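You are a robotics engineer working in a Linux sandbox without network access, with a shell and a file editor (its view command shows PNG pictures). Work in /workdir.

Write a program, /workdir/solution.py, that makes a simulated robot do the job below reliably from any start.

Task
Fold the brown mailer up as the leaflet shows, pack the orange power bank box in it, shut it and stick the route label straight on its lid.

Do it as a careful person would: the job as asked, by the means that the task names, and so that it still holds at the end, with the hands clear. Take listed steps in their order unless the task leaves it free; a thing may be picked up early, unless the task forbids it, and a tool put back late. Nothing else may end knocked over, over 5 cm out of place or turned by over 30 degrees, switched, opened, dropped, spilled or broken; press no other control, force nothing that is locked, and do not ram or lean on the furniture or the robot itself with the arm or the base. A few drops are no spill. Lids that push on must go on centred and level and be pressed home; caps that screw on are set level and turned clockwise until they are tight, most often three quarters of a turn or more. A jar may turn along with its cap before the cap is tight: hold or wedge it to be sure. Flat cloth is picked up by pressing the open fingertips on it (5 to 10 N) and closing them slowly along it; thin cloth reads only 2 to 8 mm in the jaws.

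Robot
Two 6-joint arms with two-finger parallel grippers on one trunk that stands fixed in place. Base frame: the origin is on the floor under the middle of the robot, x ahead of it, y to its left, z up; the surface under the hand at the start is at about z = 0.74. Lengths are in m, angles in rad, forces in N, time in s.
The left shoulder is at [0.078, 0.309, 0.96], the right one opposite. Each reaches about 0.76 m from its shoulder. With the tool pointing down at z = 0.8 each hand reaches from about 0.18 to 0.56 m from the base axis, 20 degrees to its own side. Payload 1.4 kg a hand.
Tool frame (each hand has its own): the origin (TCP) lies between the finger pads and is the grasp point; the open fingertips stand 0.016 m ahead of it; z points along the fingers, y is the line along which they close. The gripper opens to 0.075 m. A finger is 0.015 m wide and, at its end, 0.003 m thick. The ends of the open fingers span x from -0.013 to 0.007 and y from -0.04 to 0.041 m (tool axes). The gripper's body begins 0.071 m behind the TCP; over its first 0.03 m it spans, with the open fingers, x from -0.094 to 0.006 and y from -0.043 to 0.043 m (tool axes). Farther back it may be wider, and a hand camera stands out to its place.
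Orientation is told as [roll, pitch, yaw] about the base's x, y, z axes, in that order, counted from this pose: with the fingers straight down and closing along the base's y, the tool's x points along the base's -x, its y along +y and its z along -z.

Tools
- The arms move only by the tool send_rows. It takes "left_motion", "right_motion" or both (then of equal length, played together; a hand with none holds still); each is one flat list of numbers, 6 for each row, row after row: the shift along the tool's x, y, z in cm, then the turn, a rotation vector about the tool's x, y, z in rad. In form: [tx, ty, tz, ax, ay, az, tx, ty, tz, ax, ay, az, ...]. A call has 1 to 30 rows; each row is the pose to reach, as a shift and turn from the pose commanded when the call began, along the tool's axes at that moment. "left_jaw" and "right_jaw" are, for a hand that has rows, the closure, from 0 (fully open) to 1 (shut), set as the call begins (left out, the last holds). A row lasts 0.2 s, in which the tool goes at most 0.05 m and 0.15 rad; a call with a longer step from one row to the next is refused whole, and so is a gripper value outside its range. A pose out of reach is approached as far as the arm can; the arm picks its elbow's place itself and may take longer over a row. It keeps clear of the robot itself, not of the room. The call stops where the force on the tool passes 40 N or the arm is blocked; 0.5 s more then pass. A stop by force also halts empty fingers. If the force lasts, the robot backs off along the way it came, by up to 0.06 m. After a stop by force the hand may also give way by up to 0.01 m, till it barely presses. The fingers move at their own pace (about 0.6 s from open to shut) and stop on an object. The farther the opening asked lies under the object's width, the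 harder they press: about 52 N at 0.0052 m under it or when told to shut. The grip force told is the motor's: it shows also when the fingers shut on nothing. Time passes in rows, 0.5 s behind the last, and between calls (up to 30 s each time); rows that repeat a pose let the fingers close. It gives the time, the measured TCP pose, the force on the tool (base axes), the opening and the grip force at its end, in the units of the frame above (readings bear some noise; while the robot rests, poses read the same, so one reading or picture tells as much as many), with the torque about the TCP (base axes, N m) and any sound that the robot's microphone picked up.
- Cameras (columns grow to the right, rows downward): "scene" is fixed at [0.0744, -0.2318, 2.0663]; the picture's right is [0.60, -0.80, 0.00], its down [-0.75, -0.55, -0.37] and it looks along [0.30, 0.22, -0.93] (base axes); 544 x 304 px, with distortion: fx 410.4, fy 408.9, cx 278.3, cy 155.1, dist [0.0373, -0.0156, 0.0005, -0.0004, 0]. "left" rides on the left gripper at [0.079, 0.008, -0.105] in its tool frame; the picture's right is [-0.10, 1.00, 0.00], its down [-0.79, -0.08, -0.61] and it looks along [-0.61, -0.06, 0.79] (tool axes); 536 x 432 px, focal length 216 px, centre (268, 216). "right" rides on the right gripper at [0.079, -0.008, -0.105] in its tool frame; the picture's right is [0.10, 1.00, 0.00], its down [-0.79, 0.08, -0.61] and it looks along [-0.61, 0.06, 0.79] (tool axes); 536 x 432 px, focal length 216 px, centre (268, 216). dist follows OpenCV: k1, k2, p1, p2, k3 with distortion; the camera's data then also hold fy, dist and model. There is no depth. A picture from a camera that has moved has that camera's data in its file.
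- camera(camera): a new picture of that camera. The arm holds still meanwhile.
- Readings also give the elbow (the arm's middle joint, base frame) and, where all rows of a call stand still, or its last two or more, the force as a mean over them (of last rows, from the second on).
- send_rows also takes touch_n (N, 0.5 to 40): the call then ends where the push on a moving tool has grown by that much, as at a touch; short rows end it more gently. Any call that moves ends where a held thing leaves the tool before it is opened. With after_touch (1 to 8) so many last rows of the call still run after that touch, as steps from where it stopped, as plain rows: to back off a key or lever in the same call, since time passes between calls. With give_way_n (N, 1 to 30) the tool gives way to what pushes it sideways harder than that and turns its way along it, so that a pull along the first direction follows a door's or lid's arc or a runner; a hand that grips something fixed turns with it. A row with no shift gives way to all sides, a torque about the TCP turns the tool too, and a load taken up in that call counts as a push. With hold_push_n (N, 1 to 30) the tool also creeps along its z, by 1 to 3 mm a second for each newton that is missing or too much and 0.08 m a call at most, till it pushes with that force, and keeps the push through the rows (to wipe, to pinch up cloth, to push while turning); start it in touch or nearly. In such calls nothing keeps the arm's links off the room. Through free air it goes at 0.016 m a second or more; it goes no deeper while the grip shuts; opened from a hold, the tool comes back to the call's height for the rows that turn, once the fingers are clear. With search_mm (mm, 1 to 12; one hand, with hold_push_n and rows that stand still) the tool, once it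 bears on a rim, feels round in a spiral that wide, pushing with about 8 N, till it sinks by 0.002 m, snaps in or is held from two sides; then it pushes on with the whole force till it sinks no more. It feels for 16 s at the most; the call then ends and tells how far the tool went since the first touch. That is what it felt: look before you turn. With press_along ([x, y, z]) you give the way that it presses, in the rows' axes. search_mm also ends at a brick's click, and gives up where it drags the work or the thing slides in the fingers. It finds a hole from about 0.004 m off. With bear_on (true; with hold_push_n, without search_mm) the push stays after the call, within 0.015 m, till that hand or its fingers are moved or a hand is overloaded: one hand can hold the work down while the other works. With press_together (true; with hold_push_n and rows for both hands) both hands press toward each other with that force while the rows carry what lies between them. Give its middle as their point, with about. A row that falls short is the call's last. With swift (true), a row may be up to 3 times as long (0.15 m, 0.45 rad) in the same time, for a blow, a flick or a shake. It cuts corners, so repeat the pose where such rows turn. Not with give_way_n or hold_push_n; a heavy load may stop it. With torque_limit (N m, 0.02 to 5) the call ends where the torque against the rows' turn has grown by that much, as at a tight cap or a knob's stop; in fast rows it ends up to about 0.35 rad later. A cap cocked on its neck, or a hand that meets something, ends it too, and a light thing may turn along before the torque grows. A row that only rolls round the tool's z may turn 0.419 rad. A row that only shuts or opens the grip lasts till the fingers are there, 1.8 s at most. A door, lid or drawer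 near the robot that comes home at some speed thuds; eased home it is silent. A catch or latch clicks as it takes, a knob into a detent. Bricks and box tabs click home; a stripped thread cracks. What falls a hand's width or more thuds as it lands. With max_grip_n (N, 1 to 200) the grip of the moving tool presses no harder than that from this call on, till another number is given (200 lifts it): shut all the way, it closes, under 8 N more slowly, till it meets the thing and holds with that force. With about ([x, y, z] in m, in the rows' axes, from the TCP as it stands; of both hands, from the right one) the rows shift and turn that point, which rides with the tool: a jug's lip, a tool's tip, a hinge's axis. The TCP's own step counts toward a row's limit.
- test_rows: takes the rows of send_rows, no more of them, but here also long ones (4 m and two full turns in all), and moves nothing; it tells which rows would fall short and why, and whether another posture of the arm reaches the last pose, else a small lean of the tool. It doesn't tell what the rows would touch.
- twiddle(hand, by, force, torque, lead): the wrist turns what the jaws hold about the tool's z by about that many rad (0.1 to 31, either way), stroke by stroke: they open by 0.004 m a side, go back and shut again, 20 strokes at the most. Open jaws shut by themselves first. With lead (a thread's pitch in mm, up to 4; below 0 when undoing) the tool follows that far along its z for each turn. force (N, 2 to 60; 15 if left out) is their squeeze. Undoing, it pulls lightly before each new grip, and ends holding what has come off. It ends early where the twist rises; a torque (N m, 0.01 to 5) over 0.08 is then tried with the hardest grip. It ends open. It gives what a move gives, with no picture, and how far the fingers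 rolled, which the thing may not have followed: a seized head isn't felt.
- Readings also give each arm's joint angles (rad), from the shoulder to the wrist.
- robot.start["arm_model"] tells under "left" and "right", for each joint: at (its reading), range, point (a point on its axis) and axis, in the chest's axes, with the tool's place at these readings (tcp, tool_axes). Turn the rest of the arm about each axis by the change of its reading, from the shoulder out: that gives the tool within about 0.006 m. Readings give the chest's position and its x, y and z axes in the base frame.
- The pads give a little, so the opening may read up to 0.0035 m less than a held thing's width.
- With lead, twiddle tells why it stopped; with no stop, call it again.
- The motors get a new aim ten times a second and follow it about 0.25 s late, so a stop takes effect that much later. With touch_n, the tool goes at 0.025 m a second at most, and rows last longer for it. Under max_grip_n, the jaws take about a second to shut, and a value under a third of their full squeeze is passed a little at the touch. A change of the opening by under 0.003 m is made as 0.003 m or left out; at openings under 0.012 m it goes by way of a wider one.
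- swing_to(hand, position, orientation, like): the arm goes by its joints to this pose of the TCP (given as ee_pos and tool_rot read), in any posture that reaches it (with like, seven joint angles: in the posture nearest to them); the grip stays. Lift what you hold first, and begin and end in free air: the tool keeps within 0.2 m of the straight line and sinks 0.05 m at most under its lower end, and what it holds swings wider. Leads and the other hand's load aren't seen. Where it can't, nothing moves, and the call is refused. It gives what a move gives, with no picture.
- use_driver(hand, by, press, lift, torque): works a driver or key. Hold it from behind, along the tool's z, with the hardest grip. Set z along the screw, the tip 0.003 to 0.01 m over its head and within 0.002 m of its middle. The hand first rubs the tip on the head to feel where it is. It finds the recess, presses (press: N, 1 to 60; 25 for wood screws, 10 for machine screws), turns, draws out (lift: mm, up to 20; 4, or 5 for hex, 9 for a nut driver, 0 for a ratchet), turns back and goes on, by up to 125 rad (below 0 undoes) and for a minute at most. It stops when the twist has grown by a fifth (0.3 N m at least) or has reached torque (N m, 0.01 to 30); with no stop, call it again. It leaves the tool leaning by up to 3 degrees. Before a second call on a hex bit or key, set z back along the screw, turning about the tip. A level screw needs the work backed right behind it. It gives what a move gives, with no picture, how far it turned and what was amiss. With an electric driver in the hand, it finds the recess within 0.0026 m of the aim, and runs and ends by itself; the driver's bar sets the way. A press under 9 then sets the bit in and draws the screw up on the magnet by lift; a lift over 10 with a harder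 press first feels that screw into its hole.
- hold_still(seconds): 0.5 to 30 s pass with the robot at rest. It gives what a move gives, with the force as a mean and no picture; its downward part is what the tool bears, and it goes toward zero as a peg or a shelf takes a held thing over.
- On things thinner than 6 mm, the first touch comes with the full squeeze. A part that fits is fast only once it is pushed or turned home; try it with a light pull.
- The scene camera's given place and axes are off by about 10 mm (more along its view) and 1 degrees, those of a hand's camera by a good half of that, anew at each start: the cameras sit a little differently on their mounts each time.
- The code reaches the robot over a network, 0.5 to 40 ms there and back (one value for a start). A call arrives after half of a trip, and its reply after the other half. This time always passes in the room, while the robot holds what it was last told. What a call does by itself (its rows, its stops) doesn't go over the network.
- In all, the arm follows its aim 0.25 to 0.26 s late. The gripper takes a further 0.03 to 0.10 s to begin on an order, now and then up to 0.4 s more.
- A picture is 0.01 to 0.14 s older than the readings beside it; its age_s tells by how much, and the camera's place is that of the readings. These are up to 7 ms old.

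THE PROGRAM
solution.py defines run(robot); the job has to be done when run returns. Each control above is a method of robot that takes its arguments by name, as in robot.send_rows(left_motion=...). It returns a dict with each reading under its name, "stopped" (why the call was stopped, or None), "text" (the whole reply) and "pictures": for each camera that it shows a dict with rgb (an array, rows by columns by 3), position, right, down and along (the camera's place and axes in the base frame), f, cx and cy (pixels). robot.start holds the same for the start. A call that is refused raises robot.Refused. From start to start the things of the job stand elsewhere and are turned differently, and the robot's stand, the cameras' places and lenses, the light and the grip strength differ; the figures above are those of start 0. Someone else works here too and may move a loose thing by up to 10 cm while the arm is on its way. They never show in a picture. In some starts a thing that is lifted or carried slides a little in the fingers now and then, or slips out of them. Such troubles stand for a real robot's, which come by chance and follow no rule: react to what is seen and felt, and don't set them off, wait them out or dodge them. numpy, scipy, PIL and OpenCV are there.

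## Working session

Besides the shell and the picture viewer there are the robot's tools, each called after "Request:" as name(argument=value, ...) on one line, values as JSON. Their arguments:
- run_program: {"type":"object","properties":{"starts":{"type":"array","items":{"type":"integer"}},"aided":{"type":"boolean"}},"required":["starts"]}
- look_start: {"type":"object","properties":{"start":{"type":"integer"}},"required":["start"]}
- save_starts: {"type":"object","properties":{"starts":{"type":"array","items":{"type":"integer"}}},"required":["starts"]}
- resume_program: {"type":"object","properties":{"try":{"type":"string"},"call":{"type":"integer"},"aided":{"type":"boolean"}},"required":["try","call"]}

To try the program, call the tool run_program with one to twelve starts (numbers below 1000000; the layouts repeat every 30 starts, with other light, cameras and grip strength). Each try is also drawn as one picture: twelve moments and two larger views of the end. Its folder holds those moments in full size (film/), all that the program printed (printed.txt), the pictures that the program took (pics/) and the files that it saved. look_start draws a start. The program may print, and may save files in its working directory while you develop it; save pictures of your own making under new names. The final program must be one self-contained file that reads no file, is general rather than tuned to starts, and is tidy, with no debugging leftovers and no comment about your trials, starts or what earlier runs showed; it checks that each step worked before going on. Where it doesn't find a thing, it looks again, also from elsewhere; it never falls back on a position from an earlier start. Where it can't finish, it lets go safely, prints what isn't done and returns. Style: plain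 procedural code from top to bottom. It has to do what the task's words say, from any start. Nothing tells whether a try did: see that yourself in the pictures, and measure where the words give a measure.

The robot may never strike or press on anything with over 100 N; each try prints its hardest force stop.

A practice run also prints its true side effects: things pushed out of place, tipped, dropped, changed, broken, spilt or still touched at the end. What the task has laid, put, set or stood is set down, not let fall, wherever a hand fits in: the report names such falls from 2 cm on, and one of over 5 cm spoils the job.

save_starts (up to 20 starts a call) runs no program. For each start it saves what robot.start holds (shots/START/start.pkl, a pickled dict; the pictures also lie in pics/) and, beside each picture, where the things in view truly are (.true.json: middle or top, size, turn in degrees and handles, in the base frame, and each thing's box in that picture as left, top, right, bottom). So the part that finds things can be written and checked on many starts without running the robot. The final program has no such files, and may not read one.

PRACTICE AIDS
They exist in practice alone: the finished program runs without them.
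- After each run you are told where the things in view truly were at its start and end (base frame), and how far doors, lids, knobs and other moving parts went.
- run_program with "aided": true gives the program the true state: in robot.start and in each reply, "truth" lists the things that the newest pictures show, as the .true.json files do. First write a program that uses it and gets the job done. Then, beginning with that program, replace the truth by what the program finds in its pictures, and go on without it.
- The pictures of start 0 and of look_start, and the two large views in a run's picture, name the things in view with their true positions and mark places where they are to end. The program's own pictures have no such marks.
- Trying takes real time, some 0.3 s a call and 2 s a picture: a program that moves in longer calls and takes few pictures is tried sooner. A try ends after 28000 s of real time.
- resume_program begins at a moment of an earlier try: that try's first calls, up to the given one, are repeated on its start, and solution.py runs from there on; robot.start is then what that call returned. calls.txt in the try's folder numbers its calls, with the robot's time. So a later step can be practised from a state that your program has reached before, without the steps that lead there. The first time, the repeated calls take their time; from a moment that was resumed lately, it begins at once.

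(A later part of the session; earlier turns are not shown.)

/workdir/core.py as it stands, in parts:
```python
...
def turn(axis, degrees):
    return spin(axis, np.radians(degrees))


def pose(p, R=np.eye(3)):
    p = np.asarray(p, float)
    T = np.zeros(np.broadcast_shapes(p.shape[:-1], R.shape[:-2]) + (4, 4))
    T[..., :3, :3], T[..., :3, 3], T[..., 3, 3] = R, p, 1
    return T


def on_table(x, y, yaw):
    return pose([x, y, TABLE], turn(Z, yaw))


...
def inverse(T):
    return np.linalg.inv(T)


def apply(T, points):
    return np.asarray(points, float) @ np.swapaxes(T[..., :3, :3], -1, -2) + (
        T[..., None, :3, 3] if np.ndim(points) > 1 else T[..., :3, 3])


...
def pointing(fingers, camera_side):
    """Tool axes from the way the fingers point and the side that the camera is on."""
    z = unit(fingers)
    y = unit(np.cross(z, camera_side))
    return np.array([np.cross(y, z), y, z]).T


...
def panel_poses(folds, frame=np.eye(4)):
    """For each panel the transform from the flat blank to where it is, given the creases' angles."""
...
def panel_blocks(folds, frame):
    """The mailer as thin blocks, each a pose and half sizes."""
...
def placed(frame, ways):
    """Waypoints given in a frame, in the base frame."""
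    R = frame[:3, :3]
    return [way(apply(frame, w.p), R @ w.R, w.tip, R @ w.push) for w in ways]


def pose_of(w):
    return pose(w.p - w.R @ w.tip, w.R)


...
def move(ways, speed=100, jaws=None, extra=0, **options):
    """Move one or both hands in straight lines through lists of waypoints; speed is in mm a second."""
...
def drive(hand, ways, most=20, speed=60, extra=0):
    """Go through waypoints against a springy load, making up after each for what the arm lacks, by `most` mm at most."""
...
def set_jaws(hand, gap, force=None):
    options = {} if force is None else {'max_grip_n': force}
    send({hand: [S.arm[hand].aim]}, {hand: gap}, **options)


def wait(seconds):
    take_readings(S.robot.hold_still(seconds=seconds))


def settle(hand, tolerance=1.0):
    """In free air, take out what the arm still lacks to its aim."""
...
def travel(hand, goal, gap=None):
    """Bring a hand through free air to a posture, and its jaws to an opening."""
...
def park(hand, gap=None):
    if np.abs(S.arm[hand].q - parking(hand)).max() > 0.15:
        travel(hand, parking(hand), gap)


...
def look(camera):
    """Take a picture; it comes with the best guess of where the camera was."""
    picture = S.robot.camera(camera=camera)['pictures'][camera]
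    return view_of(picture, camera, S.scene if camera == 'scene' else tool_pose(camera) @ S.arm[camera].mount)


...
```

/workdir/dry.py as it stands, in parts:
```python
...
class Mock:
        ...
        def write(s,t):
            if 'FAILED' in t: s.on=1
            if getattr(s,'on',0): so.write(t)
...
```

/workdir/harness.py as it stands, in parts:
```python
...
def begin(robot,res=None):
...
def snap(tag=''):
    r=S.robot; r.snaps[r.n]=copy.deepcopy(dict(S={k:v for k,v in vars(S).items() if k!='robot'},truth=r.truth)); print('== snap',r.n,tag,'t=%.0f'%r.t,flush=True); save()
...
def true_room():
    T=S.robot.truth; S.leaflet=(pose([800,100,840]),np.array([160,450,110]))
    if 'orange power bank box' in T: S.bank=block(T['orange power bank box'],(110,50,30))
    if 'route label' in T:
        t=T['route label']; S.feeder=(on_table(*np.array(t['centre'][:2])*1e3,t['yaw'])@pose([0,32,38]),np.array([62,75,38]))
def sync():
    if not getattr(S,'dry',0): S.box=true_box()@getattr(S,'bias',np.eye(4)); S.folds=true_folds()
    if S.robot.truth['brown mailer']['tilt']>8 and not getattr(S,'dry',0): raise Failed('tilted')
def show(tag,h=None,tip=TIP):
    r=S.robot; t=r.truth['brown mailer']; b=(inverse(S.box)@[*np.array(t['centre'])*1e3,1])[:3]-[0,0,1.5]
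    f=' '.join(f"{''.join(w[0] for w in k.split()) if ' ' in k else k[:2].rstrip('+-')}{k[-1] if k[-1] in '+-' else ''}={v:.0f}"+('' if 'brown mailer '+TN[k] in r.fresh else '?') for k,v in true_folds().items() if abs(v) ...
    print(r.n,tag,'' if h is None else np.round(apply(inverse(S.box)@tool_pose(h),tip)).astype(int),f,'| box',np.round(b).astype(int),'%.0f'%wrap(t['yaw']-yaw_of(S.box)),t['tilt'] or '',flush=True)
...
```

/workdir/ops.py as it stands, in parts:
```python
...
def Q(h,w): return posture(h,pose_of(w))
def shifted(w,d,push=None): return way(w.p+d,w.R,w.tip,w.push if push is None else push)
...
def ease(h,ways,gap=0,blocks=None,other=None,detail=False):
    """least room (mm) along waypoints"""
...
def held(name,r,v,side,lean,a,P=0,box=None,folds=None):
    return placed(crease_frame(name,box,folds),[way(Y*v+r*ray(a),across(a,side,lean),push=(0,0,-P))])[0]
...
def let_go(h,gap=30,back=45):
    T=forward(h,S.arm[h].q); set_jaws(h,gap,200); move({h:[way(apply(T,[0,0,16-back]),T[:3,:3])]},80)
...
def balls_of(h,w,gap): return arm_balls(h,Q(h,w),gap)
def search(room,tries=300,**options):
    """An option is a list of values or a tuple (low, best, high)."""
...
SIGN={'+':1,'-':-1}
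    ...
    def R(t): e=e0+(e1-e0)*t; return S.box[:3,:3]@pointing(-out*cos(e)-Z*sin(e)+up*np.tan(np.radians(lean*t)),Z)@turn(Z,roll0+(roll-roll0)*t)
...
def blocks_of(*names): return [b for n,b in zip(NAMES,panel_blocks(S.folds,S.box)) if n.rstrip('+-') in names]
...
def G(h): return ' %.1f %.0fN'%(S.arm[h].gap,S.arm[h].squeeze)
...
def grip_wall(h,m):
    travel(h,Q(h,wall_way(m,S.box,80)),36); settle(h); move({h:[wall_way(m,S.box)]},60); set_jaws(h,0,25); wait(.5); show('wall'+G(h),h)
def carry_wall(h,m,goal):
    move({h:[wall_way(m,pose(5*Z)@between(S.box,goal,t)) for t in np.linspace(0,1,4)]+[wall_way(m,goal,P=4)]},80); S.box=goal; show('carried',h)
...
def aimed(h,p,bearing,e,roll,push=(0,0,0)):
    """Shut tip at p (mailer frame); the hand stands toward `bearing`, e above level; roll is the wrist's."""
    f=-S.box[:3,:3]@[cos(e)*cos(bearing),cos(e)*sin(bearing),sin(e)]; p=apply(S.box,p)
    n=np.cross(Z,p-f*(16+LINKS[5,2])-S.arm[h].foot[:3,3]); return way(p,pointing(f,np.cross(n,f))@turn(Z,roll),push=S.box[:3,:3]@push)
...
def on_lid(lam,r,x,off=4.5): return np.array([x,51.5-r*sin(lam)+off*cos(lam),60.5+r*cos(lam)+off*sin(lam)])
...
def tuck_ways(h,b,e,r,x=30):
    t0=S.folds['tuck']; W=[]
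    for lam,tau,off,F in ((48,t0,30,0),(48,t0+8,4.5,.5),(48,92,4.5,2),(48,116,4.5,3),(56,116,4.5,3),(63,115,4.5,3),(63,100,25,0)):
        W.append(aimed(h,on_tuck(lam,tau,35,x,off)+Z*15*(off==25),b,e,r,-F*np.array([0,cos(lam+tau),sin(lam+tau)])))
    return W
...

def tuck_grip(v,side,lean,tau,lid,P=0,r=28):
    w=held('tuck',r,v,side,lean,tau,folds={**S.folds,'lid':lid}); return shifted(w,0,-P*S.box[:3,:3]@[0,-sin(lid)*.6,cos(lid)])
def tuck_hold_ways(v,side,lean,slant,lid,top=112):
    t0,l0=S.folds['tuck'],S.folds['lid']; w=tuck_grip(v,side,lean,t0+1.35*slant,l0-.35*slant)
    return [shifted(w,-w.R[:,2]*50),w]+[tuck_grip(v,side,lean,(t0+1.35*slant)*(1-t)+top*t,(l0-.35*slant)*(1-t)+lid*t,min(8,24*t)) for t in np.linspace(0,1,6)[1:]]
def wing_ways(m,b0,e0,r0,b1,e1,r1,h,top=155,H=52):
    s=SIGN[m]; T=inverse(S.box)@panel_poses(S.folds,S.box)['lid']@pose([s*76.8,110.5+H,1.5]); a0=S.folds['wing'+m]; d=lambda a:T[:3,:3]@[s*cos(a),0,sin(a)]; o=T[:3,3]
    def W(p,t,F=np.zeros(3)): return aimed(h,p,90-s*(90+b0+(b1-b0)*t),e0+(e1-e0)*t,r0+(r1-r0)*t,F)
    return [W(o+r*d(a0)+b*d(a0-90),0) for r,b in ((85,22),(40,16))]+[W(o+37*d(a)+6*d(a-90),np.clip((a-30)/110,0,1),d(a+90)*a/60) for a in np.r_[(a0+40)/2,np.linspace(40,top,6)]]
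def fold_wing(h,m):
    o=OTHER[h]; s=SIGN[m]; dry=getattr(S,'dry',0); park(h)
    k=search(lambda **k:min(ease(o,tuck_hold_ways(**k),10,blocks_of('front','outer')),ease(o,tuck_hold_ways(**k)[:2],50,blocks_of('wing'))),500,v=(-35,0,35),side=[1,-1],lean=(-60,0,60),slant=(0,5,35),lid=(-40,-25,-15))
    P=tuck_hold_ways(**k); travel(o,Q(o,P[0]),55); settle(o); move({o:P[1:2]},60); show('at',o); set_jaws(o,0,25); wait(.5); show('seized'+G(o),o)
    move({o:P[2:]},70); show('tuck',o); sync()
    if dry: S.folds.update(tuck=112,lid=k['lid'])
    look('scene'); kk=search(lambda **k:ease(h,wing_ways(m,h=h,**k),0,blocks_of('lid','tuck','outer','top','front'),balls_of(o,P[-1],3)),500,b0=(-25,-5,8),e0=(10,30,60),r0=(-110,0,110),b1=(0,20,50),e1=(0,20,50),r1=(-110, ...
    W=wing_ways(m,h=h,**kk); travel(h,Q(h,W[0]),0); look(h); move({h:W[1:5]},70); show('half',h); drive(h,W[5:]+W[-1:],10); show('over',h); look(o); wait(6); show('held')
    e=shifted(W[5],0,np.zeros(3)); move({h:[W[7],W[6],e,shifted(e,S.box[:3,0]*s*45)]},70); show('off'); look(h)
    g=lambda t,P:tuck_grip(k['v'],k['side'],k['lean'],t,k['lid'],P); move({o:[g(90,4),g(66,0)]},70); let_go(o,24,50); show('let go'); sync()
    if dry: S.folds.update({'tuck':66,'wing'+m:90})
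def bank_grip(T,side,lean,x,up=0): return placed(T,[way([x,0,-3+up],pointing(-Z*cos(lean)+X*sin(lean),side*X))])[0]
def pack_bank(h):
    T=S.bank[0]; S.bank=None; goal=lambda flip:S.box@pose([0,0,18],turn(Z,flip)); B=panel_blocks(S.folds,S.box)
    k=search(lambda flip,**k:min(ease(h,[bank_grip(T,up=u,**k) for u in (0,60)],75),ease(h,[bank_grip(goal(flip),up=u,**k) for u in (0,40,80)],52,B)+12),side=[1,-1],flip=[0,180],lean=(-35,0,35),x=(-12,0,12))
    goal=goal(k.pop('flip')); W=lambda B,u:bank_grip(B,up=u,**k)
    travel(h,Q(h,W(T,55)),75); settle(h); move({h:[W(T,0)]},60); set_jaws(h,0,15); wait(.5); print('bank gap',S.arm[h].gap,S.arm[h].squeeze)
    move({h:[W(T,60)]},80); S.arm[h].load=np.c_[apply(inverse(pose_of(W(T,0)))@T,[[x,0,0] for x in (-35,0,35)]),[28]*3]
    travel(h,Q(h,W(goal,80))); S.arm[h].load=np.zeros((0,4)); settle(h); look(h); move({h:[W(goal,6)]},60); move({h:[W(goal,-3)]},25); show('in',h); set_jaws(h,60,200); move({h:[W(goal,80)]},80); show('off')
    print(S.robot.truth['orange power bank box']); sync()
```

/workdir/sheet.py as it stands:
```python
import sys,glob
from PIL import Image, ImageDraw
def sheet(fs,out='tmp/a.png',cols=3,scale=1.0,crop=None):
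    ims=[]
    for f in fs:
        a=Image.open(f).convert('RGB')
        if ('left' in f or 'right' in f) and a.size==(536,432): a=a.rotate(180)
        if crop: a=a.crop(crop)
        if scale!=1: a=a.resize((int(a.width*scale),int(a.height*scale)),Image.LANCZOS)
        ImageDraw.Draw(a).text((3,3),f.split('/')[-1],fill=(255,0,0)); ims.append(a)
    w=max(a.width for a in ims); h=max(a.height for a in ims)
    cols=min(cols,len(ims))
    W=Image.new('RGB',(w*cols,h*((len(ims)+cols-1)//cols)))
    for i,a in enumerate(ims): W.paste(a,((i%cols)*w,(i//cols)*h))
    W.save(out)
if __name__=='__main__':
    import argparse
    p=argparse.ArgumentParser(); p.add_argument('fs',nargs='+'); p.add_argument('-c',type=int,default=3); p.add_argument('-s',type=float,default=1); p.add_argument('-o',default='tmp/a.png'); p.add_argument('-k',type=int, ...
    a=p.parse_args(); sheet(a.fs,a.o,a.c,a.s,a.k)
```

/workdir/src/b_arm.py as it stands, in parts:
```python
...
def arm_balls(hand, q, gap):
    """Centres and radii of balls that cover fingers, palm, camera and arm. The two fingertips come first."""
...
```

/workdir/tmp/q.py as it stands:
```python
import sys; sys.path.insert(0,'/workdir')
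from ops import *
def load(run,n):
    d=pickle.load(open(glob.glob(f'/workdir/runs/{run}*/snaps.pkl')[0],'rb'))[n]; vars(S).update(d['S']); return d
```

Request:
resume_program(try="066_start22", call=326, aided=true)

```text
start 22: the program ran to its end; ended at 835 s after 86 calls; force stops 0; side effects: none; picture: runs/067_start22/film.png
truly, at the start (base frame, m): brown mailer middle [0.358, -0.009, 0.741], turned -56.0 degrees; orange power bank box middle [0.404, 0.321, 0.755], turned 10.0 degrees; brown mailer inside top [0.361, -0.006, 0.743], turned -56.0 degrees; route label middle [0.483, -0.341, 0.815], turned -88.0 degrees; brown mailer left wall top middle [0.274, 0.117, 0.741], turned to -0.0 degrees (shut 90.0, open 0.0); brown mailer left outer wall middle [0.293, 0.09, 0.741], turned to -0.0 degrees (shut 90.0, open 0.0); brown mailer left back ear middle [0.365, 0.125, 0.741], turned to 0.0 degrees (shut 90.0, open 0.0); brown mailer left inner wall middle [0.257, 0.144, 0.741], turned to -0.0 degrees (shut 90.0, open 0.0); brown mailer left front ear middle [0.232, 0.037, 0.741], turned to -0.0 degrees (shut 90.0, open 0.0); brown mailer left lid wing middle [0.437, 0.162, 0.741], turned to 0.0 degrees (shut 90.0, open 0.0); brown mailer back wall middle [0.426, 0.036, 0.741], turned to -0.0 degrees (shut 90.0, open 0.0); brown mailer front wall middle [0.291, -0.053, 0.741], turned to 0.0 degrees (shut 90.0, open 0.0); brown mailer lid middle [0.492, 0.08, 0.741], turned to -0.0 degrees (shut 90.0, open 0.0); brown mailer tuck flap middle [0.555, 0.122, 0.741], turned to -0.0 degrees (shut 90.0, open 0.0); brown mailer right back ear middle [0.484, -0.054, 0.741], turned to 0.0 degrees (shut 90.0, open 0.0); brown mailer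 right outer wall middle [0.423, -0.107, 0.741], turned to -0.0 degrees (shut 90.0, open 0.0)
truly, at the end (base frame, m): brown mailer middle [0.358, 0.087, 0.741], turned -60.0 degrees; orange power bank box middle [0.36, 0.089, 0.758], turned -69.0 degrees; brown mailer inside top [0.362, 0.089, 0.743], turned -60.0 degrees; route label middle [0.483, -0.341, 0.815], turned -88.0 degrees; brown mailer left lid wing middle [0.344, 0.181, 0.851], turned to 55.8 degrees (shut 90.0, open 0.0); brown mailer left wall top middle [0.316, 0.161, 0.801], turned to 80.6 degrees (shut 90.0, open 0.0); brown mailer left outer wall middle [0.314, 0.163, 0.771], turned to 89.6 degrees (shut 90.0, open 0.0); label feeder middle [0.529, -0.34, 0.777], turned -88.0 degrees; brown mailer left inner wall middle [0.318, 0.157, 0.773], turned to 98.6 degrees (shut 90.0, open 0.0); brown mailer left front ear middle [0.291, 0.146, 0.77], turned to 89.5 degrees (shut 90.0, open 0.0); brown mailer tuck flap middle [0.385, 0.102, 0.91], turned to 69.9 degrees (shut 90.0, open 0.0); brown mailer lid middle [0.404, 0.113, 0.85], turned to -3.5 degrees (shut 90.0, open 0.0)
truly, parts that move: brown mailer left wall top turns from 90 (shut) to 0 (open) degrees: -0 at the start, -0 to 80.6 on the way, 80.6 at the end; brown mailer left outer wall turns from 90 (shut) to 0 (open) degrees: -0 at the start, -0 to 90.4 on the way, 89.6 at the end; brown mailer left back ear turns from 90 (shut) to 0 (open) degrees: 0 at the start, 0 to 89.9 on the way, 89.5 at the end; brown mailer left inner wall turns from 90 (shut) to 0 (open) degrees: -0 at the start, -0 to 102 on the way, 98.6 at the end; brown mailer left front ear turns from 90 (shut) to 0 (open) degrees: -0 at the start, -0 to 89.9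 on the way, 89.5 at the end; brown mailer left lid wing turns from 90 (shut) to 0 (open) degrees: 0 at the start, -1.4 to 96.9 on the way, 55.8 at the end; brown mailer back wall turns from 90 (shut) to 0 (open) degrees: -0 at the start, -0 to 91.3 on the way, 90.9 at the end; brown mailer front wall turns from 90 (shut) to 0 (open) degrees: 0 at the start, 0 to 91.1 on the way, 89.5 at the end
81 in-=99 wi-=56 | box [-4 14  0] 16 
{'name': 'orange power bank box', 'centre': [0.426, 0.098, 0.758], 'size': [0.11, 0.05, 0.03], 'yaw': -91.0, 'tilt': 0, 'foot_top_z': [0.743, 0.773]}
== snap 394  t=788
   chose {'b0': 175, 'e0': 42, 'r0': 18, 'b1': 138, 'e1': 69, 'r1': -3} 21
   chose {'b': -69, 'e': 40, 'r': -14} 25
397 l25 [-36  19 126] fr=89 ba=91 li=3 tu=64 fe+=89? be+=90? ou+=90? to+=86 in+=93? wi+=77 fe-=90 be-=90 ou-=90 to-=81 in-=99 wi-=56 | box [ -5 -29   0] 11 
398 l48 [-36   5  97] fr=89 ba=91 li=2 tu=64 fe+=89? be+=90? ou+=90? to+=86 in+=93 wi+=77 fe-=90 be-=90 ou-=90 to-=81 in-=99 wi-=56 | box [ -3 -43   0] 14 
402 t116 [ 33 -28  99] fr=89 ba=91 tu=64 fe+=89? be+=90? ou+=90 to+=86 in+=93 wi+=77 fe-=90? be-=90? ou-=90 to-=81 in-=99 wi-=56 | box [ -3 -44   0] 14 
== snap 402  t=808
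403 both [ 34 -28  91] fr=89 ba=91 li=-2 tu=68 fe+=89? be+=90? ou+=90 to+=86 in+=93 wi+=77 fe-=90? be-=90? ou-=90 to-=81 in-=99 wi-=56 | box [ -3 -46   0] 15 
404 both [ 33 -29  83] fr=89 ba=91 li=-4 tu=70 fe+=89? be+=90? ou+=90 to+=86 in+=93 wi+=77 fe-=90? be-=90? ou-=90 to-=81 in-=99 wi-=56 | box [ -2 -49   0] 17 
405 in [-42 -16  70] fr=90 ba=91 li=-4 tu=70 fe+=89? be+=90? ou+=90 to+=86 in+=93 wi+=77 fe-=90? be-=90? ou-=90 to-=81 in-=99 wi-=56 | box [  1 -62   0] 20 
406 home [-43 -20  43] fr=90 ba=91 li=-4 tu=70 fe+=89? be+=90? ou+=90 to+=86 in+=93 wi+=77 fe-=90? be-=90? ou-=90 to-=81 in-=99 wi-=56 | box [  2 -64   0] 21 
407 held  fr=90 ba=91 li=-4 tu=70 fe+=89? be+=90? ou+=90 to+=86 in+=93 wi+=77 fe-=90? be-=90? ou-=90 to-=81 in-=99 wi-=56 | box [  2 -64   0] 21 
408 off  fr=90 ba=91 li=-4 tu=70 fe+=89? be+=90? ou+=90 to+=86 in+=93 wi+=77 fe-=90? be-=90? ou-=90 to-=81 in-=99 wi-=56 | box [  2 -66   0] 22 
409 later  fr=90 ba=91 li=-4 tu=70 fe+=89? be+=90? ou+=90 to+=86 in+=93 wi+=77 fe-=90? be-=90? ou-=90 to-=81 in-=99 wi-=56 | box [  2 -68   0] 23 
== snap 412  t=835
dict_keys(['brown mailer', 'orange power bank box', 'brown mailer inside', 'route label', 'brown mailer left wall top', 'brown mailer left outer wall', 'brown mailer left back ear', 'brown mailer left inner wall', 'brown mailer left front ear', 'brown mailer left lid wing', 'brown mailer back wall', 'brown mailer front wall', 'brown mailer lid', 'brown mailer tuck flap', 'brown mailer right back ear', 'brown mailer right outer wall', 'label feeder', 'brown mailer right front ear', 'brown mailer right lid wing', 'mailer leaflet', 'brown mailer right wall top', 'brown mailer right inner wall'])
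```

```bash
cd /workdir; head -32 runs/067_start22/printed.txt | sed 's/fr=[0-9]* ba=[0-9]* //; s/ fe[+-]=[0-9?]*//g; s/ be[+-]=[0-9?]*//g; s/ ou[+-]=[0-9?]*//g; s/ to[+-]=[0-9?]*//g; s/ in[+-]=[0-9?]*//g' | cut -c1-200; ls runs/067_start22/pics/*.png
```

```text
   chose {'v': 1, 'side': -1, 'lean': -36, 'slant': 29, 'lid': -32} 26
331 at [ -2 107 167] fr=90? ba=89 li=-25 | box [0 0 0] 0 
333 seized 2.3 26N [ -1 110 165] fr=90? ba=89 li=-19 tu=27 | box [1 8 4] 0 5
334 tuck [ -1  81 154] fr=90? ba=91 li=-24 tu=103 | box [1 8 0] 0 
   chose {'b0': -5, 'e0': 29, 'r0': -9, 'b1': 17, 'e1': 15, 'r1': -84} 25
338 half [105  47 113] fr=90? ba=91 li=-24 tu=103 wi+=46 | box [ 0 -3  0] -1 
343 over [ 47  52 120] li=-24 tu=103 wi+=162 | box [ 0 -3  0] -1 
345 held  li=-24 tu=103 wi+=163 | box [ 0 -3  0] -1 
346 off  fr=90? ba=91 li=-24 tu=103 wi+=96 | box [ 0 -3  0] -1 
350 let go  li=-24 tu=57 wi+=96 | box [2 8 0] 0 
== snap 350  t=697
   chose {'v': 0, 'side': -1, 'lean': 18, 'slant': 5, 'lid': -26} 27
356 at [ -1  74 172] li=-24 tu=57 wi+=96 | box [0 0 0] 0 
358 seized 2.3 26N [ -6  76 176] li=-22 tu=60 wi+=96 | box [0 8 0] 0 
359 tuck [ -3  66 153] li=-29 tu=114 wi+=96 | box [4 0 0] -1 
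   chose {'b0': 7, 'e0': 33, 'r0': -101, 'b1': 18, 'e1': 19, 'r1': -110} 20
363 half [-100   44  111] fr=90? ba=91 li=-32 tu=118 wi+=96 wi-=53 | box [ 0 -7  0] 0 
368 over [-53  59 111] fr=90? ba=91 li=-33 tu=125 wi+=96 wi-=97 | box [ 15 -22   6] -7 7
370 held  fr=90? ba=90 li=-33 tu=126 wi+=96 wi-=97 | box [ 15 -22   6] -7 6
371 off  fr=90? ba=90 li=-29 tu=129 wi+=96 wi-=56 | box [  8 -37  14] -3 14
375 let go  li=-24 tu=65 wi+=96 wi-=56 | box [2 4 0] 0 
== snap 375  t=755
   chose {'side': -1, 'flip': 0, 'lean': -9, 'x': -2} 11
bank gap 49.099999999999994 13.3
392 in [-3 16 19] li=-20 tu=65? wi+=69 wi-=56? | box [-3 15  0] 8 1
394 off  li=-9 tu=65 wi+=74 wi-=56 | box [-4 14  0] 16 
{'name': 'orange power bank box', 'centre': [0.426, 0.098, 0.758], 'size': [0.11, 0.05, 0.03], 'yaw': -91.0, 'tilt': 0, 'foot_top_z': [0.743, 0.773]}
== snap 394  t=788
   chose {'b0': 175, 'e0': 42, 'r0': 18, 'b1': 138, 'e1': 69, 'r1': -3} 21
   chose {'b': -69, 'e': 40, 'r': -14} 25
397 l25 [-36  19 126] li=3 tu=64 wi+=77 wi-=56 | box [ -5 -29   0] 11 
398 l48 [-36   5  97] li=2 tu=64 wi+=77 wi-=56 | box [ -3 -43   0] 14 
runs/067_start22/pics/392_scene.png
runs/067_start22/pics/394_right.png
runs/067_start22/pics/401_left.png
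runs/067_start22/pics/404_right.png
runs/067_start22/pics/418_scene.png
runs/067_start22/pics/420_left.png
runs/067_start22/pics/427_right.png
runs/067_start22/pics/430_left.png
runs/067_start22/pics/435_scene.png
runs/067_start22/pics/448_left.png
runs/067_start22/pics/453_scene.png
runs/067_start22/pics/457_scene.png
runs/067_start22/pics/459_right.png
runs/067_start22/pics/470_scene.png
```

View /workdir/runs/067_start22/film.png

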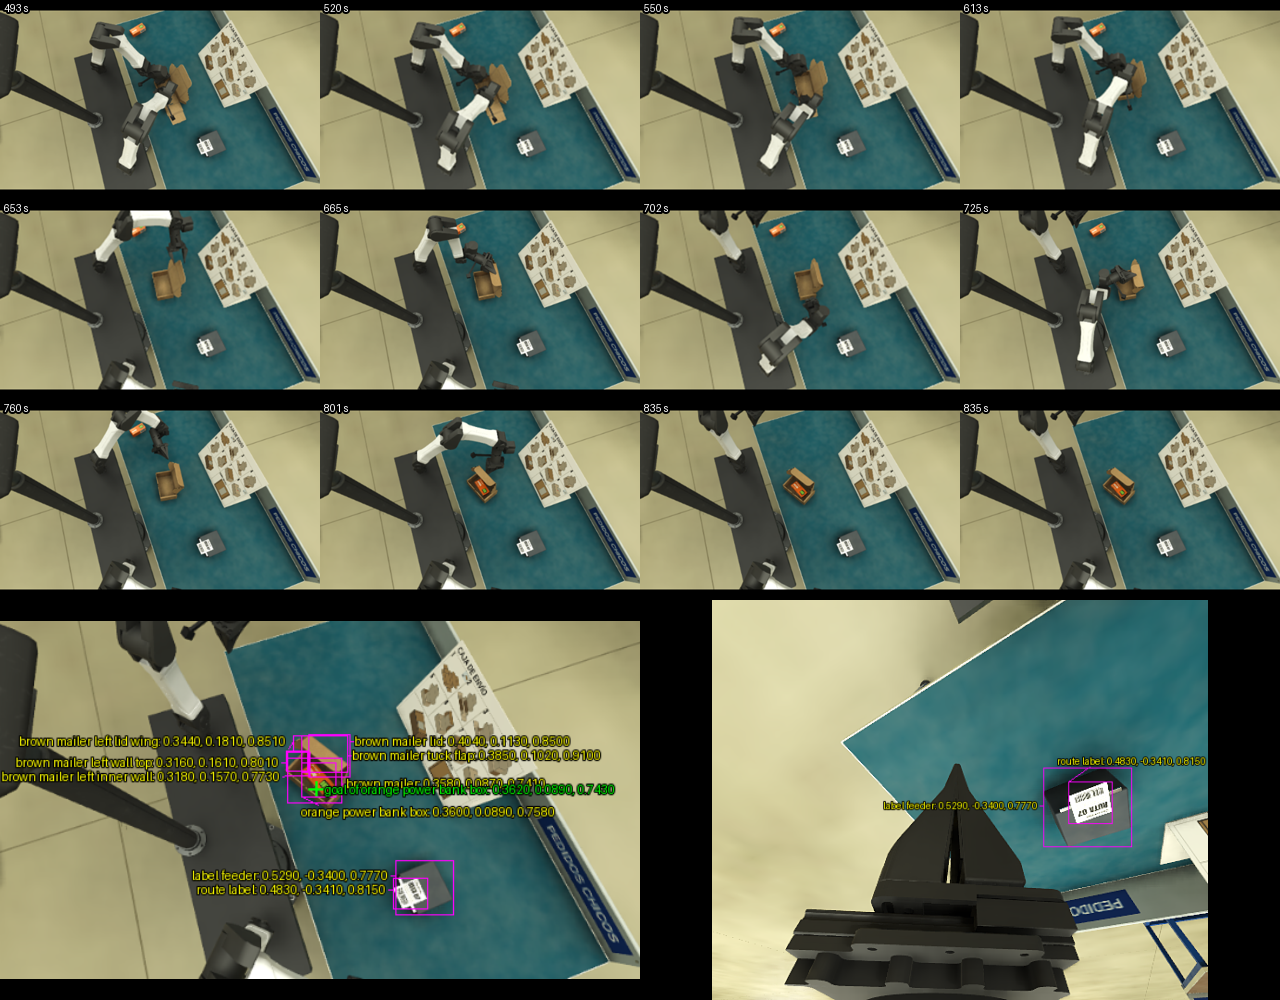

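```bash
cd /workdir; P=runs/067_start22/pics; python sheet.py $P/394_right.png $P/401_left.png $P/404_right.png $P/420_left.png $P/427_right.png $P/430_left.png -s 0.8; sed -n '/^36[0-9]/p' runs/067_start22/log.txt; cat > tmp/p.sh <<'E'
#!/bin/bash
# print a run's log without the settled creases
sed 's/fr=[0-9?]* ba=[0-9?]* //; s/ fe[+-]=[0-9?]*//g; s/ be[+-]=[0-9?]*//g; s/ ou[+-]=[0-9?]*//g; s/ to[+-]=[0-9?]*//g; s/ in[+-]=[0-9?]*//g' /workdir/runs/$1*/printed.txt | cut -c1-200
E
chmod +x tmp/p.sh
```

```text
361 send_rows l F[-11  -4   2] push[0 0 0] lag[  3  21 -15  11 -23  18]
363 send_rows l F[ 8  7 -4] push[-1 -1  0] lag[ 11 -35  10  -5 -45   0]
364 send_rows l F[ 6  6 -4] push[ 0 -1  0] lag[ 17 -30   7 -21 -30   8]
365 send_rows l F[ 6  8 -4] push[ 0 -2  0] lag[ 24 -29   9 -32 -29  11]
366 send_rows l F[2 8 2] push[ 1 -2 -1] lag[ 35  25  20 -28 -26  14]
367 send_rows l F[-5  5  3] push[ 2 -1 -1] lag[ 39  25 -13  -6   5  -8]
368 send_rows l F[3 5 3] push[ 2 -1 -1] lag[ 24  22  16  50 -33 -43]
```

View /workdir/tmp/a.png

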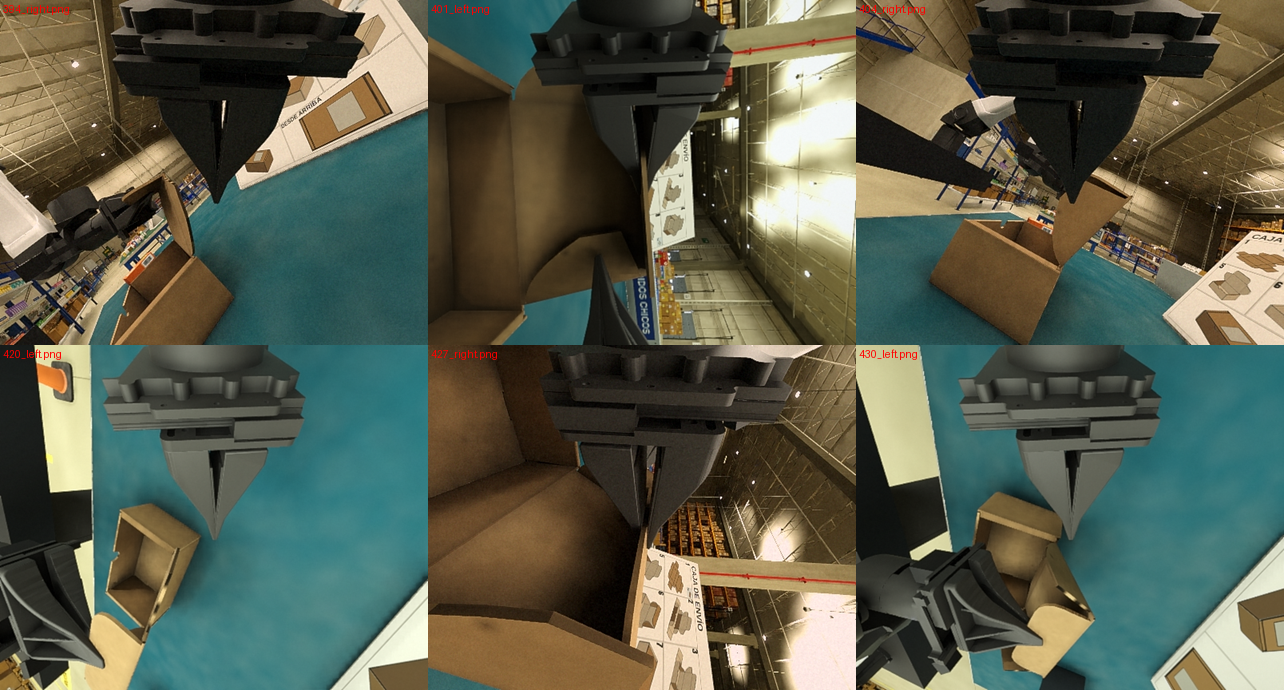

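```bash
cd /workdir
python - <<'E'
s=open('ops.py').read()
i=s.index('def tuck_grip'); s=s[:i]
s+='''def tuck_grip(v,side,lean,tau,lid,P=0,r=28):
    w=held('tuck',r,v,side,lean,tau,folds={**S.folds,'lid':lid}); return shifted(w,0,-P*S.box[:3,:3]@[0,-sin(lid)*.6,cos(lid)])
def tuck_hold_ways(v,side,lean,slant,lid,top=108):
    t0,l0=S.folds['tuck'],S.folds['lid']; w=tuck_grip(v,side,lean,t0+1.2*slant,l0-.2*slant)
    return [shifted(w,-w.R[:,2]*50),w]+[tuck_grip(v,side,lean,(t0+1.2*slant)*(1-t)+top*t,(l0-.2*slant)*(1-t)+lid*t,min(11,25*t)) for t in np.linspace(0,1,6)[1:]]
def pull_ways(v,side,lean,slant,lid): return [tuck_grip(v,side,lean,*a) for a in ((85,-3,7),(68,12,4),(55,32,1))]
def wing_ways(m,b0,e0,r0,b1,e1,r1,h,top=153,H=52):
    s=SIGN[m]; T=inverse(S.box)@panel_poses(S.folds,S.box)['lid']@pose([s*76.8,110.5+H,1.5]); a0=S.folds['wing'+m]; d=lambda a:T[:3,:3]@[s*cos(a),0,sin(a)]; o=T[:3,3]
    def W(p,t,F=np.zeros(3)): return aimed(h,p,90-s*(90+b0+(b1-b0)*t),e0+(e1-e0)*t,r0+(r1-r0)*t,F)
    return [W(o+r*d(a0)+b*d(a0-90),0) for r,b in ((85,22),(40,16))]+[W(o+37*d(a)+6*d(a-90),np.clip((a-30)/110,0,1),d(a+90)*a/70) for a in np.r_[(a0+40)/2,np.linspace(40,top,6)]]
def fold_wing(h,m,keep=False):
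    o=OTHER[h]; s=SIGN[m]; dry=getattr(S,'dry',0); park(h)
    k=search(lambda **k:min(ease(o,tuck_hold_ways(**k)+pull_ways(**k)*keep,10,blocks_of('front','outer')),ease(o,tuck_hold_ways(**k)[:2],50,blocks_of('wing'))),500,v=(-35,0,35),side=[1,-1],lean=(-60,0,60),slant=(0,5,35),lid=(-17,-12,-8))
    P=tuck_hold_ways(**k); travel(o,Q(o,P[0]),55); settle(o); move({o:P[1:2]},60); show('at',o); set_jaws(o,0,25); wait(.5); show('seized'+G(o),o)
    move({o:P[2:]},70); show('tuck',o); sync()
    if dry: S.folds.update(tuck=112,lid=k['lid'])
    look('scene'); kk=search(lambda **k:ease(h,wing_ways(m,h=h,**k),0,blocks_of('lid','tuck','outer','top','front'),balls_of(o,P[-1],3)),500,b0=(-25,-5,8),e0=(10,30,60),r0=(-110,0,110),b1=(0,20,50),e1=(0,20,50),r1=(-110,0,110))
    W=wing_ways(m,h=h,**kk); travel(h,Q(h,W[0]),0); look(h); move({h:W[1:5]},70); show('half',h); drive(h,W[5:]+W[-1:],10); show('over',h); look(o); wait(6); show('held')
    e=shifted(W[5],0,np.zeros(3)); move({h:[W[7],W[6],e,shifted(e,S.box[:3,0]*s*45)]},70); show('off'); look(h)
    if dry: S.folds.update({'wing'+m:90})
    if keep: snap(); move({o:pull_ways(**k)},60); show('pulled',o); sync(); dry and S.folds.update(tuck=55,lid=32); return
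    g=lambda t,P:tuck_grip(k['v'],k['side'],k['lean'],t,k['lid']-5,P); move({o:[g(90,4),g(62,0)]},70); let_go(o,24,50); show('let go'); sync()
    if dry: S.folds.update({'tuck':60})
def bank_grip(T,side,lean,x,up=0): return placed(T,[way([x,0,-3+up],pointing(-Z*cos(lean)+X*sin(lean),side*X))])[0]
def pack_bank(h):
    T=S.bank[0]; S.bank=None; goal=lambda flip:S.box@pose([0,0,18],turn(Z,flip)); B=blocks_of('lid','wing','tuck','outer','top','inner')
    k=search(lambda flip,**k:min(ease(h,[bank_grip(T,up=u,**k) for u in (0,60)],75),ease(h,[bank_grip(goal(flip),up=u,**k) for u in (0,40,80)],52,B)),side=[1,-1],flip=[0,180],lean=(-35,0,35),x=(-12,0,12))
    goal=goal(k.pop('flip')); W=lambda B,u:bank_grip(B,up=u,**k)
    travel(h,Q(h,W(T,55)),75); settle(h); move({h:[W(T,0)]},60); set_jaws(h,0,15); wait(.5); print('bank gap',S.arm[h].gap,S.arm[h].squeeze)
    move({h:[W(T,60)]},80); S.arm[h].load=np.c_[apply(inverse(pose_of(W(T,0)))@T,[[x,0,0] for x in (-35,0,35)]),[28]*3]
    travel(h,Q(h,W(goal,80))); S.arm[h].load=np.zeros((0,4)); settle(h); look(h); move({h:[W(goal,6)]},60); move({h:[W(goal,-3)]},25); show('in',h); set_jaws(h,60,200); move({h:[W(goal,80)]},80); show('off')
    print(S.robot.truth['orange power bank box']); sync()
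def lid_ways(h,b0,e0,r0,b1,e1,r1,x=-30):
    l0=S.folds['lid']; W=[]
    for lam,r,off,F in ((l0,70,30,0),(l0,68,6,0),(48,62,4.5,2),(56,62,4.5,2),(63,62,4.5,2.5),(76,70,4.5,3),(90,75,2,6)):
        t=np.clip((lam-l0)/(63-l0),0,1); W.append(aimed(h,on_lid(lam,r,x,off),b0+(b1-b0)*t,e0+(e1-e0)*t,r0+(r1-r0)*t,-F*np.array([0,cos(lam),sin(lam)])))
    return W
def close_lid(h='left',o='right'):
    B=lambda lam,tau:panel_blocks({**S.folds,'lid':lam,'tuck':tau},S.box); l0=S.folds['lid']; BB=[B(l,t) for l,t in ((l0,60),(56,116),(90,90))]; ob=arm_balls(o,S.arm[o].q,24)
    def room(**k):
        P=lid_ways(h,**k); return min([ease(h,P),ease(h,P[:2],0,None,ob)]+[ease(h,[P[i]],0,b) for i,b in zip((1,3,6),BB)])
    L=lid_ways(h,**search(room,600,b0=(110,160,195),e0=(20,45,70),r0=(-110,0,110),b1=(110,160,210),e1=(35,55,75),r1=(-110,0,110)))
    travel(h,Q(h,L[0]),0); look(h); move({h:L[1:2]},50); show('behind',h); let_go(o,24,45); show('let go'); move({h:L[2:3]},50); show('l48',h); look('scene'); look(o); sync()
    if getattr(S,'dry',0): S.folds['lid']=48
    snap(); T=tuck_ways(o,**search(lambda **k:ease(o,tuck_ways(o,**k),0,BB[1],balls_of(h,L[3],0)),300,b=(-130,-80,-40),e=(25,40,55),r=(-110,0,110)))
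    travel(o,Q(o,T[0]),0); look(o); move({o:T[1:4]},50); show('t116',o); snap()
    for i in (4,5): move({h:[L[i-1]],o:[T[i]]},30); show('both',o)
    move({h:L[5:6],o:T[6:]},40); show('in',h); move({h:L[6:]},30); show('home',h); wait(8); show('held')
    move({h:[shifted(L[6],40*Z,np.zeros(3))]}); show('off'); wait(3); show('later'); sync()
'''
open('ops.py','w').write(s)
E
cat > solution.py <<'E'
import sys; sys.path.insert(0,'/workdir')
from ops import *
@guarded
def run(robot):
    begin(robot,('066_start22',326)); dry=getattr(S,'dry',0); sync(); true_room()
    pack_bank('left'); snap()
    fold_wing('right','+'); snap(); fold_wing('left','-',True); snap()
    close_lid(); park('left'); park('right'); look('scene'); snap()
    print(S.robot.truth.keys())
E
V=1 python dry.py 22 066 326 2>&1 | grep '!!\|FAIL\|dry\|chose\|Error'
```

```text
   chose {'side': -1, 'flip': 0, 'lean': 0, 'x': 0} 15
   chose {'v': 35, 'side': -1, 'lean': -60, 'slant': 34, 'lid': -17} 1
   chose {'b0': -5, 'e0': 29, 'r0': -17, 'b1': 50, 'e1': 7, 'r1': -57} 20
   chose {'v': 15, 'side': 1, 'lean': 45, 'slant': 19, 'lid': -13} -0
   chose {'b0': 8, 'e0': 33, 'r0': -84, 'b1': 19, 'e1': 13, 'r1': -110} 25
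   chose {'b0': 163, 'e0': 65, 'r0': 12, 'b1': 163, 'e1': 56, 'r1': 15} 25
FAILED [('run', 8), ('close_lid', 277), ('let_go', 62)] the right hand cannot reach [332.  98. 890.]
dry end t=106
```

```bash
cd /workdir/tmp; cat > e2.py <<'E'
from q import *
load('066_start22',326); S.feeder=None; S.bank=None; S.leaflet=None
np.set_printoptions(precision=0)
for x,y,yaw in ((392,107,-98),(400,40,-90),(430,40,-90),(430,100,-90),(460,60,-90),(430,60,-75)):
  S.box=on_table(x,y,yaw); print('==',x,y,yaw)
  for m,h,o,keep in (('+','right','left',0),('-','left','right',1)):
    s=SIGN[m]; S.folds.update({'wing-':0,'wing+':90*keep,'tuck':60*keep,'lid':-22})
    k=search(lambda **k:ease(o,tuck_hold_ways(**k)+pull_ways(**k)*keep,10,blocks_of('front','outer')),400,v=(-35,0,35),side=[1,-1],lean=(-60,0,60),slant=(0,5,40),lid=(-17,-12,-8))
    P=tuck_hold_ways(**k)+pull_ways(**k)*keep; print('     ',ease(o,P,10,blocks_of('front','outer'),detail=True),[round(ease(o,[w],10)) for w in P])
E
time python e2.py
```

```text
== 392 107 -98
   chose {'v': 35, 'side': -1, 'lean': -60, 'slant': 32, 'lid': -17} 2
      [  2. 127.  95. 995.  67.] [18, 37, 52, 57, 50, 44, 2]
   chose {'v': 35, 'side': 1, 'lean': 49, 'slant': 32, 'lid': -13} 9
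      [ 11.  11.  88. 995.  42.] [22, 22, 34, 48, 42, 26, 11, 47, 41, 11]
== 400 40 -90
   chose {'v': -1, 'side': -1, 'lean': -60, 'slant': 5, 'lid': -17} -7
      [ -6. 106.  95. 995.  59.] [27, 13, 13, 22, 35, 52, -6]
   chose {'v': -16, 'side': -1, 'lean': -20, 'slant': 19, 'lid': -13} -1
      [  2.   1.  86. 995.  45.] [8, 14, 25, 34, 33, 22, 2, 25, 25, 1]
== 430 40 -90
   chose {'v': 0, 'side': -1, 'lean': -60, 'slant': 8, 'lid': -17} 6
      [  8. 133.  95. 995.  59.] [14, 16, 17, 26, 38, 53, 8]
   chose {'v': 4, 'side': -1, 'lean': -13, 'slant': 33, 'lid': -12} 18
      [ 21.  20.  82. 995.  51.] [35, 33, 39, 43, 46, 38, 30, 44, 41, 20]
== 430 100 -90
   chose {'v': 0, 'side': -1, 'lean': -60, 'slant': 17, 'lid': -17} 5
      [  5. 134.  95. 995.  59.] [20, 29, 49, 59, 62, 66, 5]
   chose {'v': 35, 'side': 1, 'lean': 60, 'slant': 34, 'lid': -12} 22
      [ 24.  80.  91. 995.  50.] [35, 33, 44, 55, 60, 50, 38, 52, 46, 24]
== 460 60 -90
   chose {'v': 0, 'side': -1, 'lean': -60, 'slant': 27, 'lid': -17} 19
      [ 21. 144.  95. 995.  59.] [24, 30, 34, 42, 50, 60, 21]
   chose {'v': -1, 'side': -1, 'lean': -4, 'slant': 24, 'lid': -12} 26
      [ 28.  26.  79. 995.  50.] [34, 28, 37, 43, 47, 48, 40, 51, 50, 26]
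== 430 60 -75
   chose {'v': -8, 'side': 1, 'lean': -8, 'slant': 40, 'lid': -17} 12
      [ 14.  42.  95. 995.  58.] [15, 20, 43, 59, 71, 75, 14]
   chose {'v': 21, 'side': 1, 'lean': 60, 'slant': 5, 'lid': -12} 25
      [ 25. 104.  91. 995.  51.] [44, 30, 39, 49, 57, 58, 40, 60, 56, 25]
real	0m40.390s
user	0m39.573s
sys	0m0.071s
```

```bash
cd /workdir; python - <<'E'
s=open('ops.py').read()
s=s.replace('''def tuck_hold_ways(v,side,lean,slant,lid,top=108):
    t0,l0=S.folds['tuck'],S.folds['lid']; w=tuck_grip(v,side,lean,t0+1.2*slant,l0-.2*slant)
    return [shifted(w,-w.R[:,2]*50),w]+''','''def tuck_off(v,side,lean,tau,lid):
    w=tuck_grip(v,side,lean,tau,lid,r=58); return shifted(w,-w.R[:,2]*(8+abs(lean)/3))
def tuck_hold_ways(v,side,lean,slant,lid,top=104):
    t0,l0=S.folds['tuck'],S.folds['lid']; w=tuck_grip(v,side,lean,t0+1.2*slant,l0-.2*slant)
    return [tuck_off(v,side,lean,t0+1.2*slant,l0-.2*slant),w]+''')
s=s.replace("for a in ((85,-3,7),(68,12,4),(55,32,1))]","for a in ((85,-3,7),(68,12,4),(52,28,1))]+[tuck_off(v,side,lean,52,28)]")
s=s.replace("move({o:pull_ways(**k)},60); show('pulled',o); sync(); dry and S.folds.update(tuck=55,lid=32); return","P=pull_ways(**k); move({o:P[:-1]},60); show('pulled',o); sync(); dry and S.folds.update(tuck=52,lid=28); return P[-1]")
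s=s.replace("let_go(o,24,50); show('let go'); sync()\n    if dry: S.folds.update({'tuck':60})","set_jaws(o,24,200); move({o:[tuck_off(k['v'],k['side'],k['lean'],62,k['lid']-5)]}); show('let go'); sync()\n    if dry: S.folds.update({'tuck':60})")
s=s.replace("def close_lid(h='left',o='right'):\n    B=lambda lam,tau:panel_blocks({**S.folds,'lid':lam,'tuck':tau},S.box); l0=S.folds['lid']; BB","def close_lid(away,h='left',o='right'):\n    B=lambda lam,tau:panel_blocks({**S.folds,'lid':lam,'tuck':tau},S.box); l0=S.folds['lid']; BB")
s=s.replace("let_go(o,24,45); show('let go'); move({h:L[2:3]},50)","set_jaws(o,24,200); move({o:[away]}); show('let go'); move({h:L[2:3]},50)")
open('ops.py','w').write(s)
E
cat > solution.py <<'E'
import sys; sys.path.insert(0,'/workdir')
from ops import *
@guarded
def run(robot):
    begin(robot,('066_start22',326)); dry=getattr(S,'dry',0); sync(); true_room()
    grip_wall('left','-'); carry_wall('left','-',on_table(435,100,-92)); let_go('left',30,65); sync()
    pack_bank('left'); snap()
    fold_wing('right','+'); snap(); away=fold_wing('left','-',True); snap()
    close_lid(away); park('left'); park('right'); look('scene'); snap()
    print(S.robot.truth.keys())
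E
V=1 python dry.py 22 066 326 2>&1 | grep '!!\|FAIL\|dry\|chose\|Error'
```

```text
   chose {'side': -1, 'flip': 0, 'lean': 0, 'x': 0} 14
   chose {'v': 12, 'side': -1, 'lean': -52, 'slant': 34, 'lid': -17} 13
   chose {'b0': 1, 'e0': 29, 'r0': -58, 'b1': 50, 'e1': 5, 'r1': -63} 22
   chose {'v': 18, 'side': -1, 'lean': 57, 'slant': 7, 'lid': -12} 25
   chose {'b0': 5, 'e0': 32, 'r0': -95, 'b1': 17, 'e1': 18, 'r1': -110} 21
   chose {'b0': 174, 'e0': 52, 'r0': 7, 'b1': 167, 'e1': 56, 'r1': 3} 18
   chose {'b': -60, 'e': 40, 'r': -14} 25
dry end t=145
```

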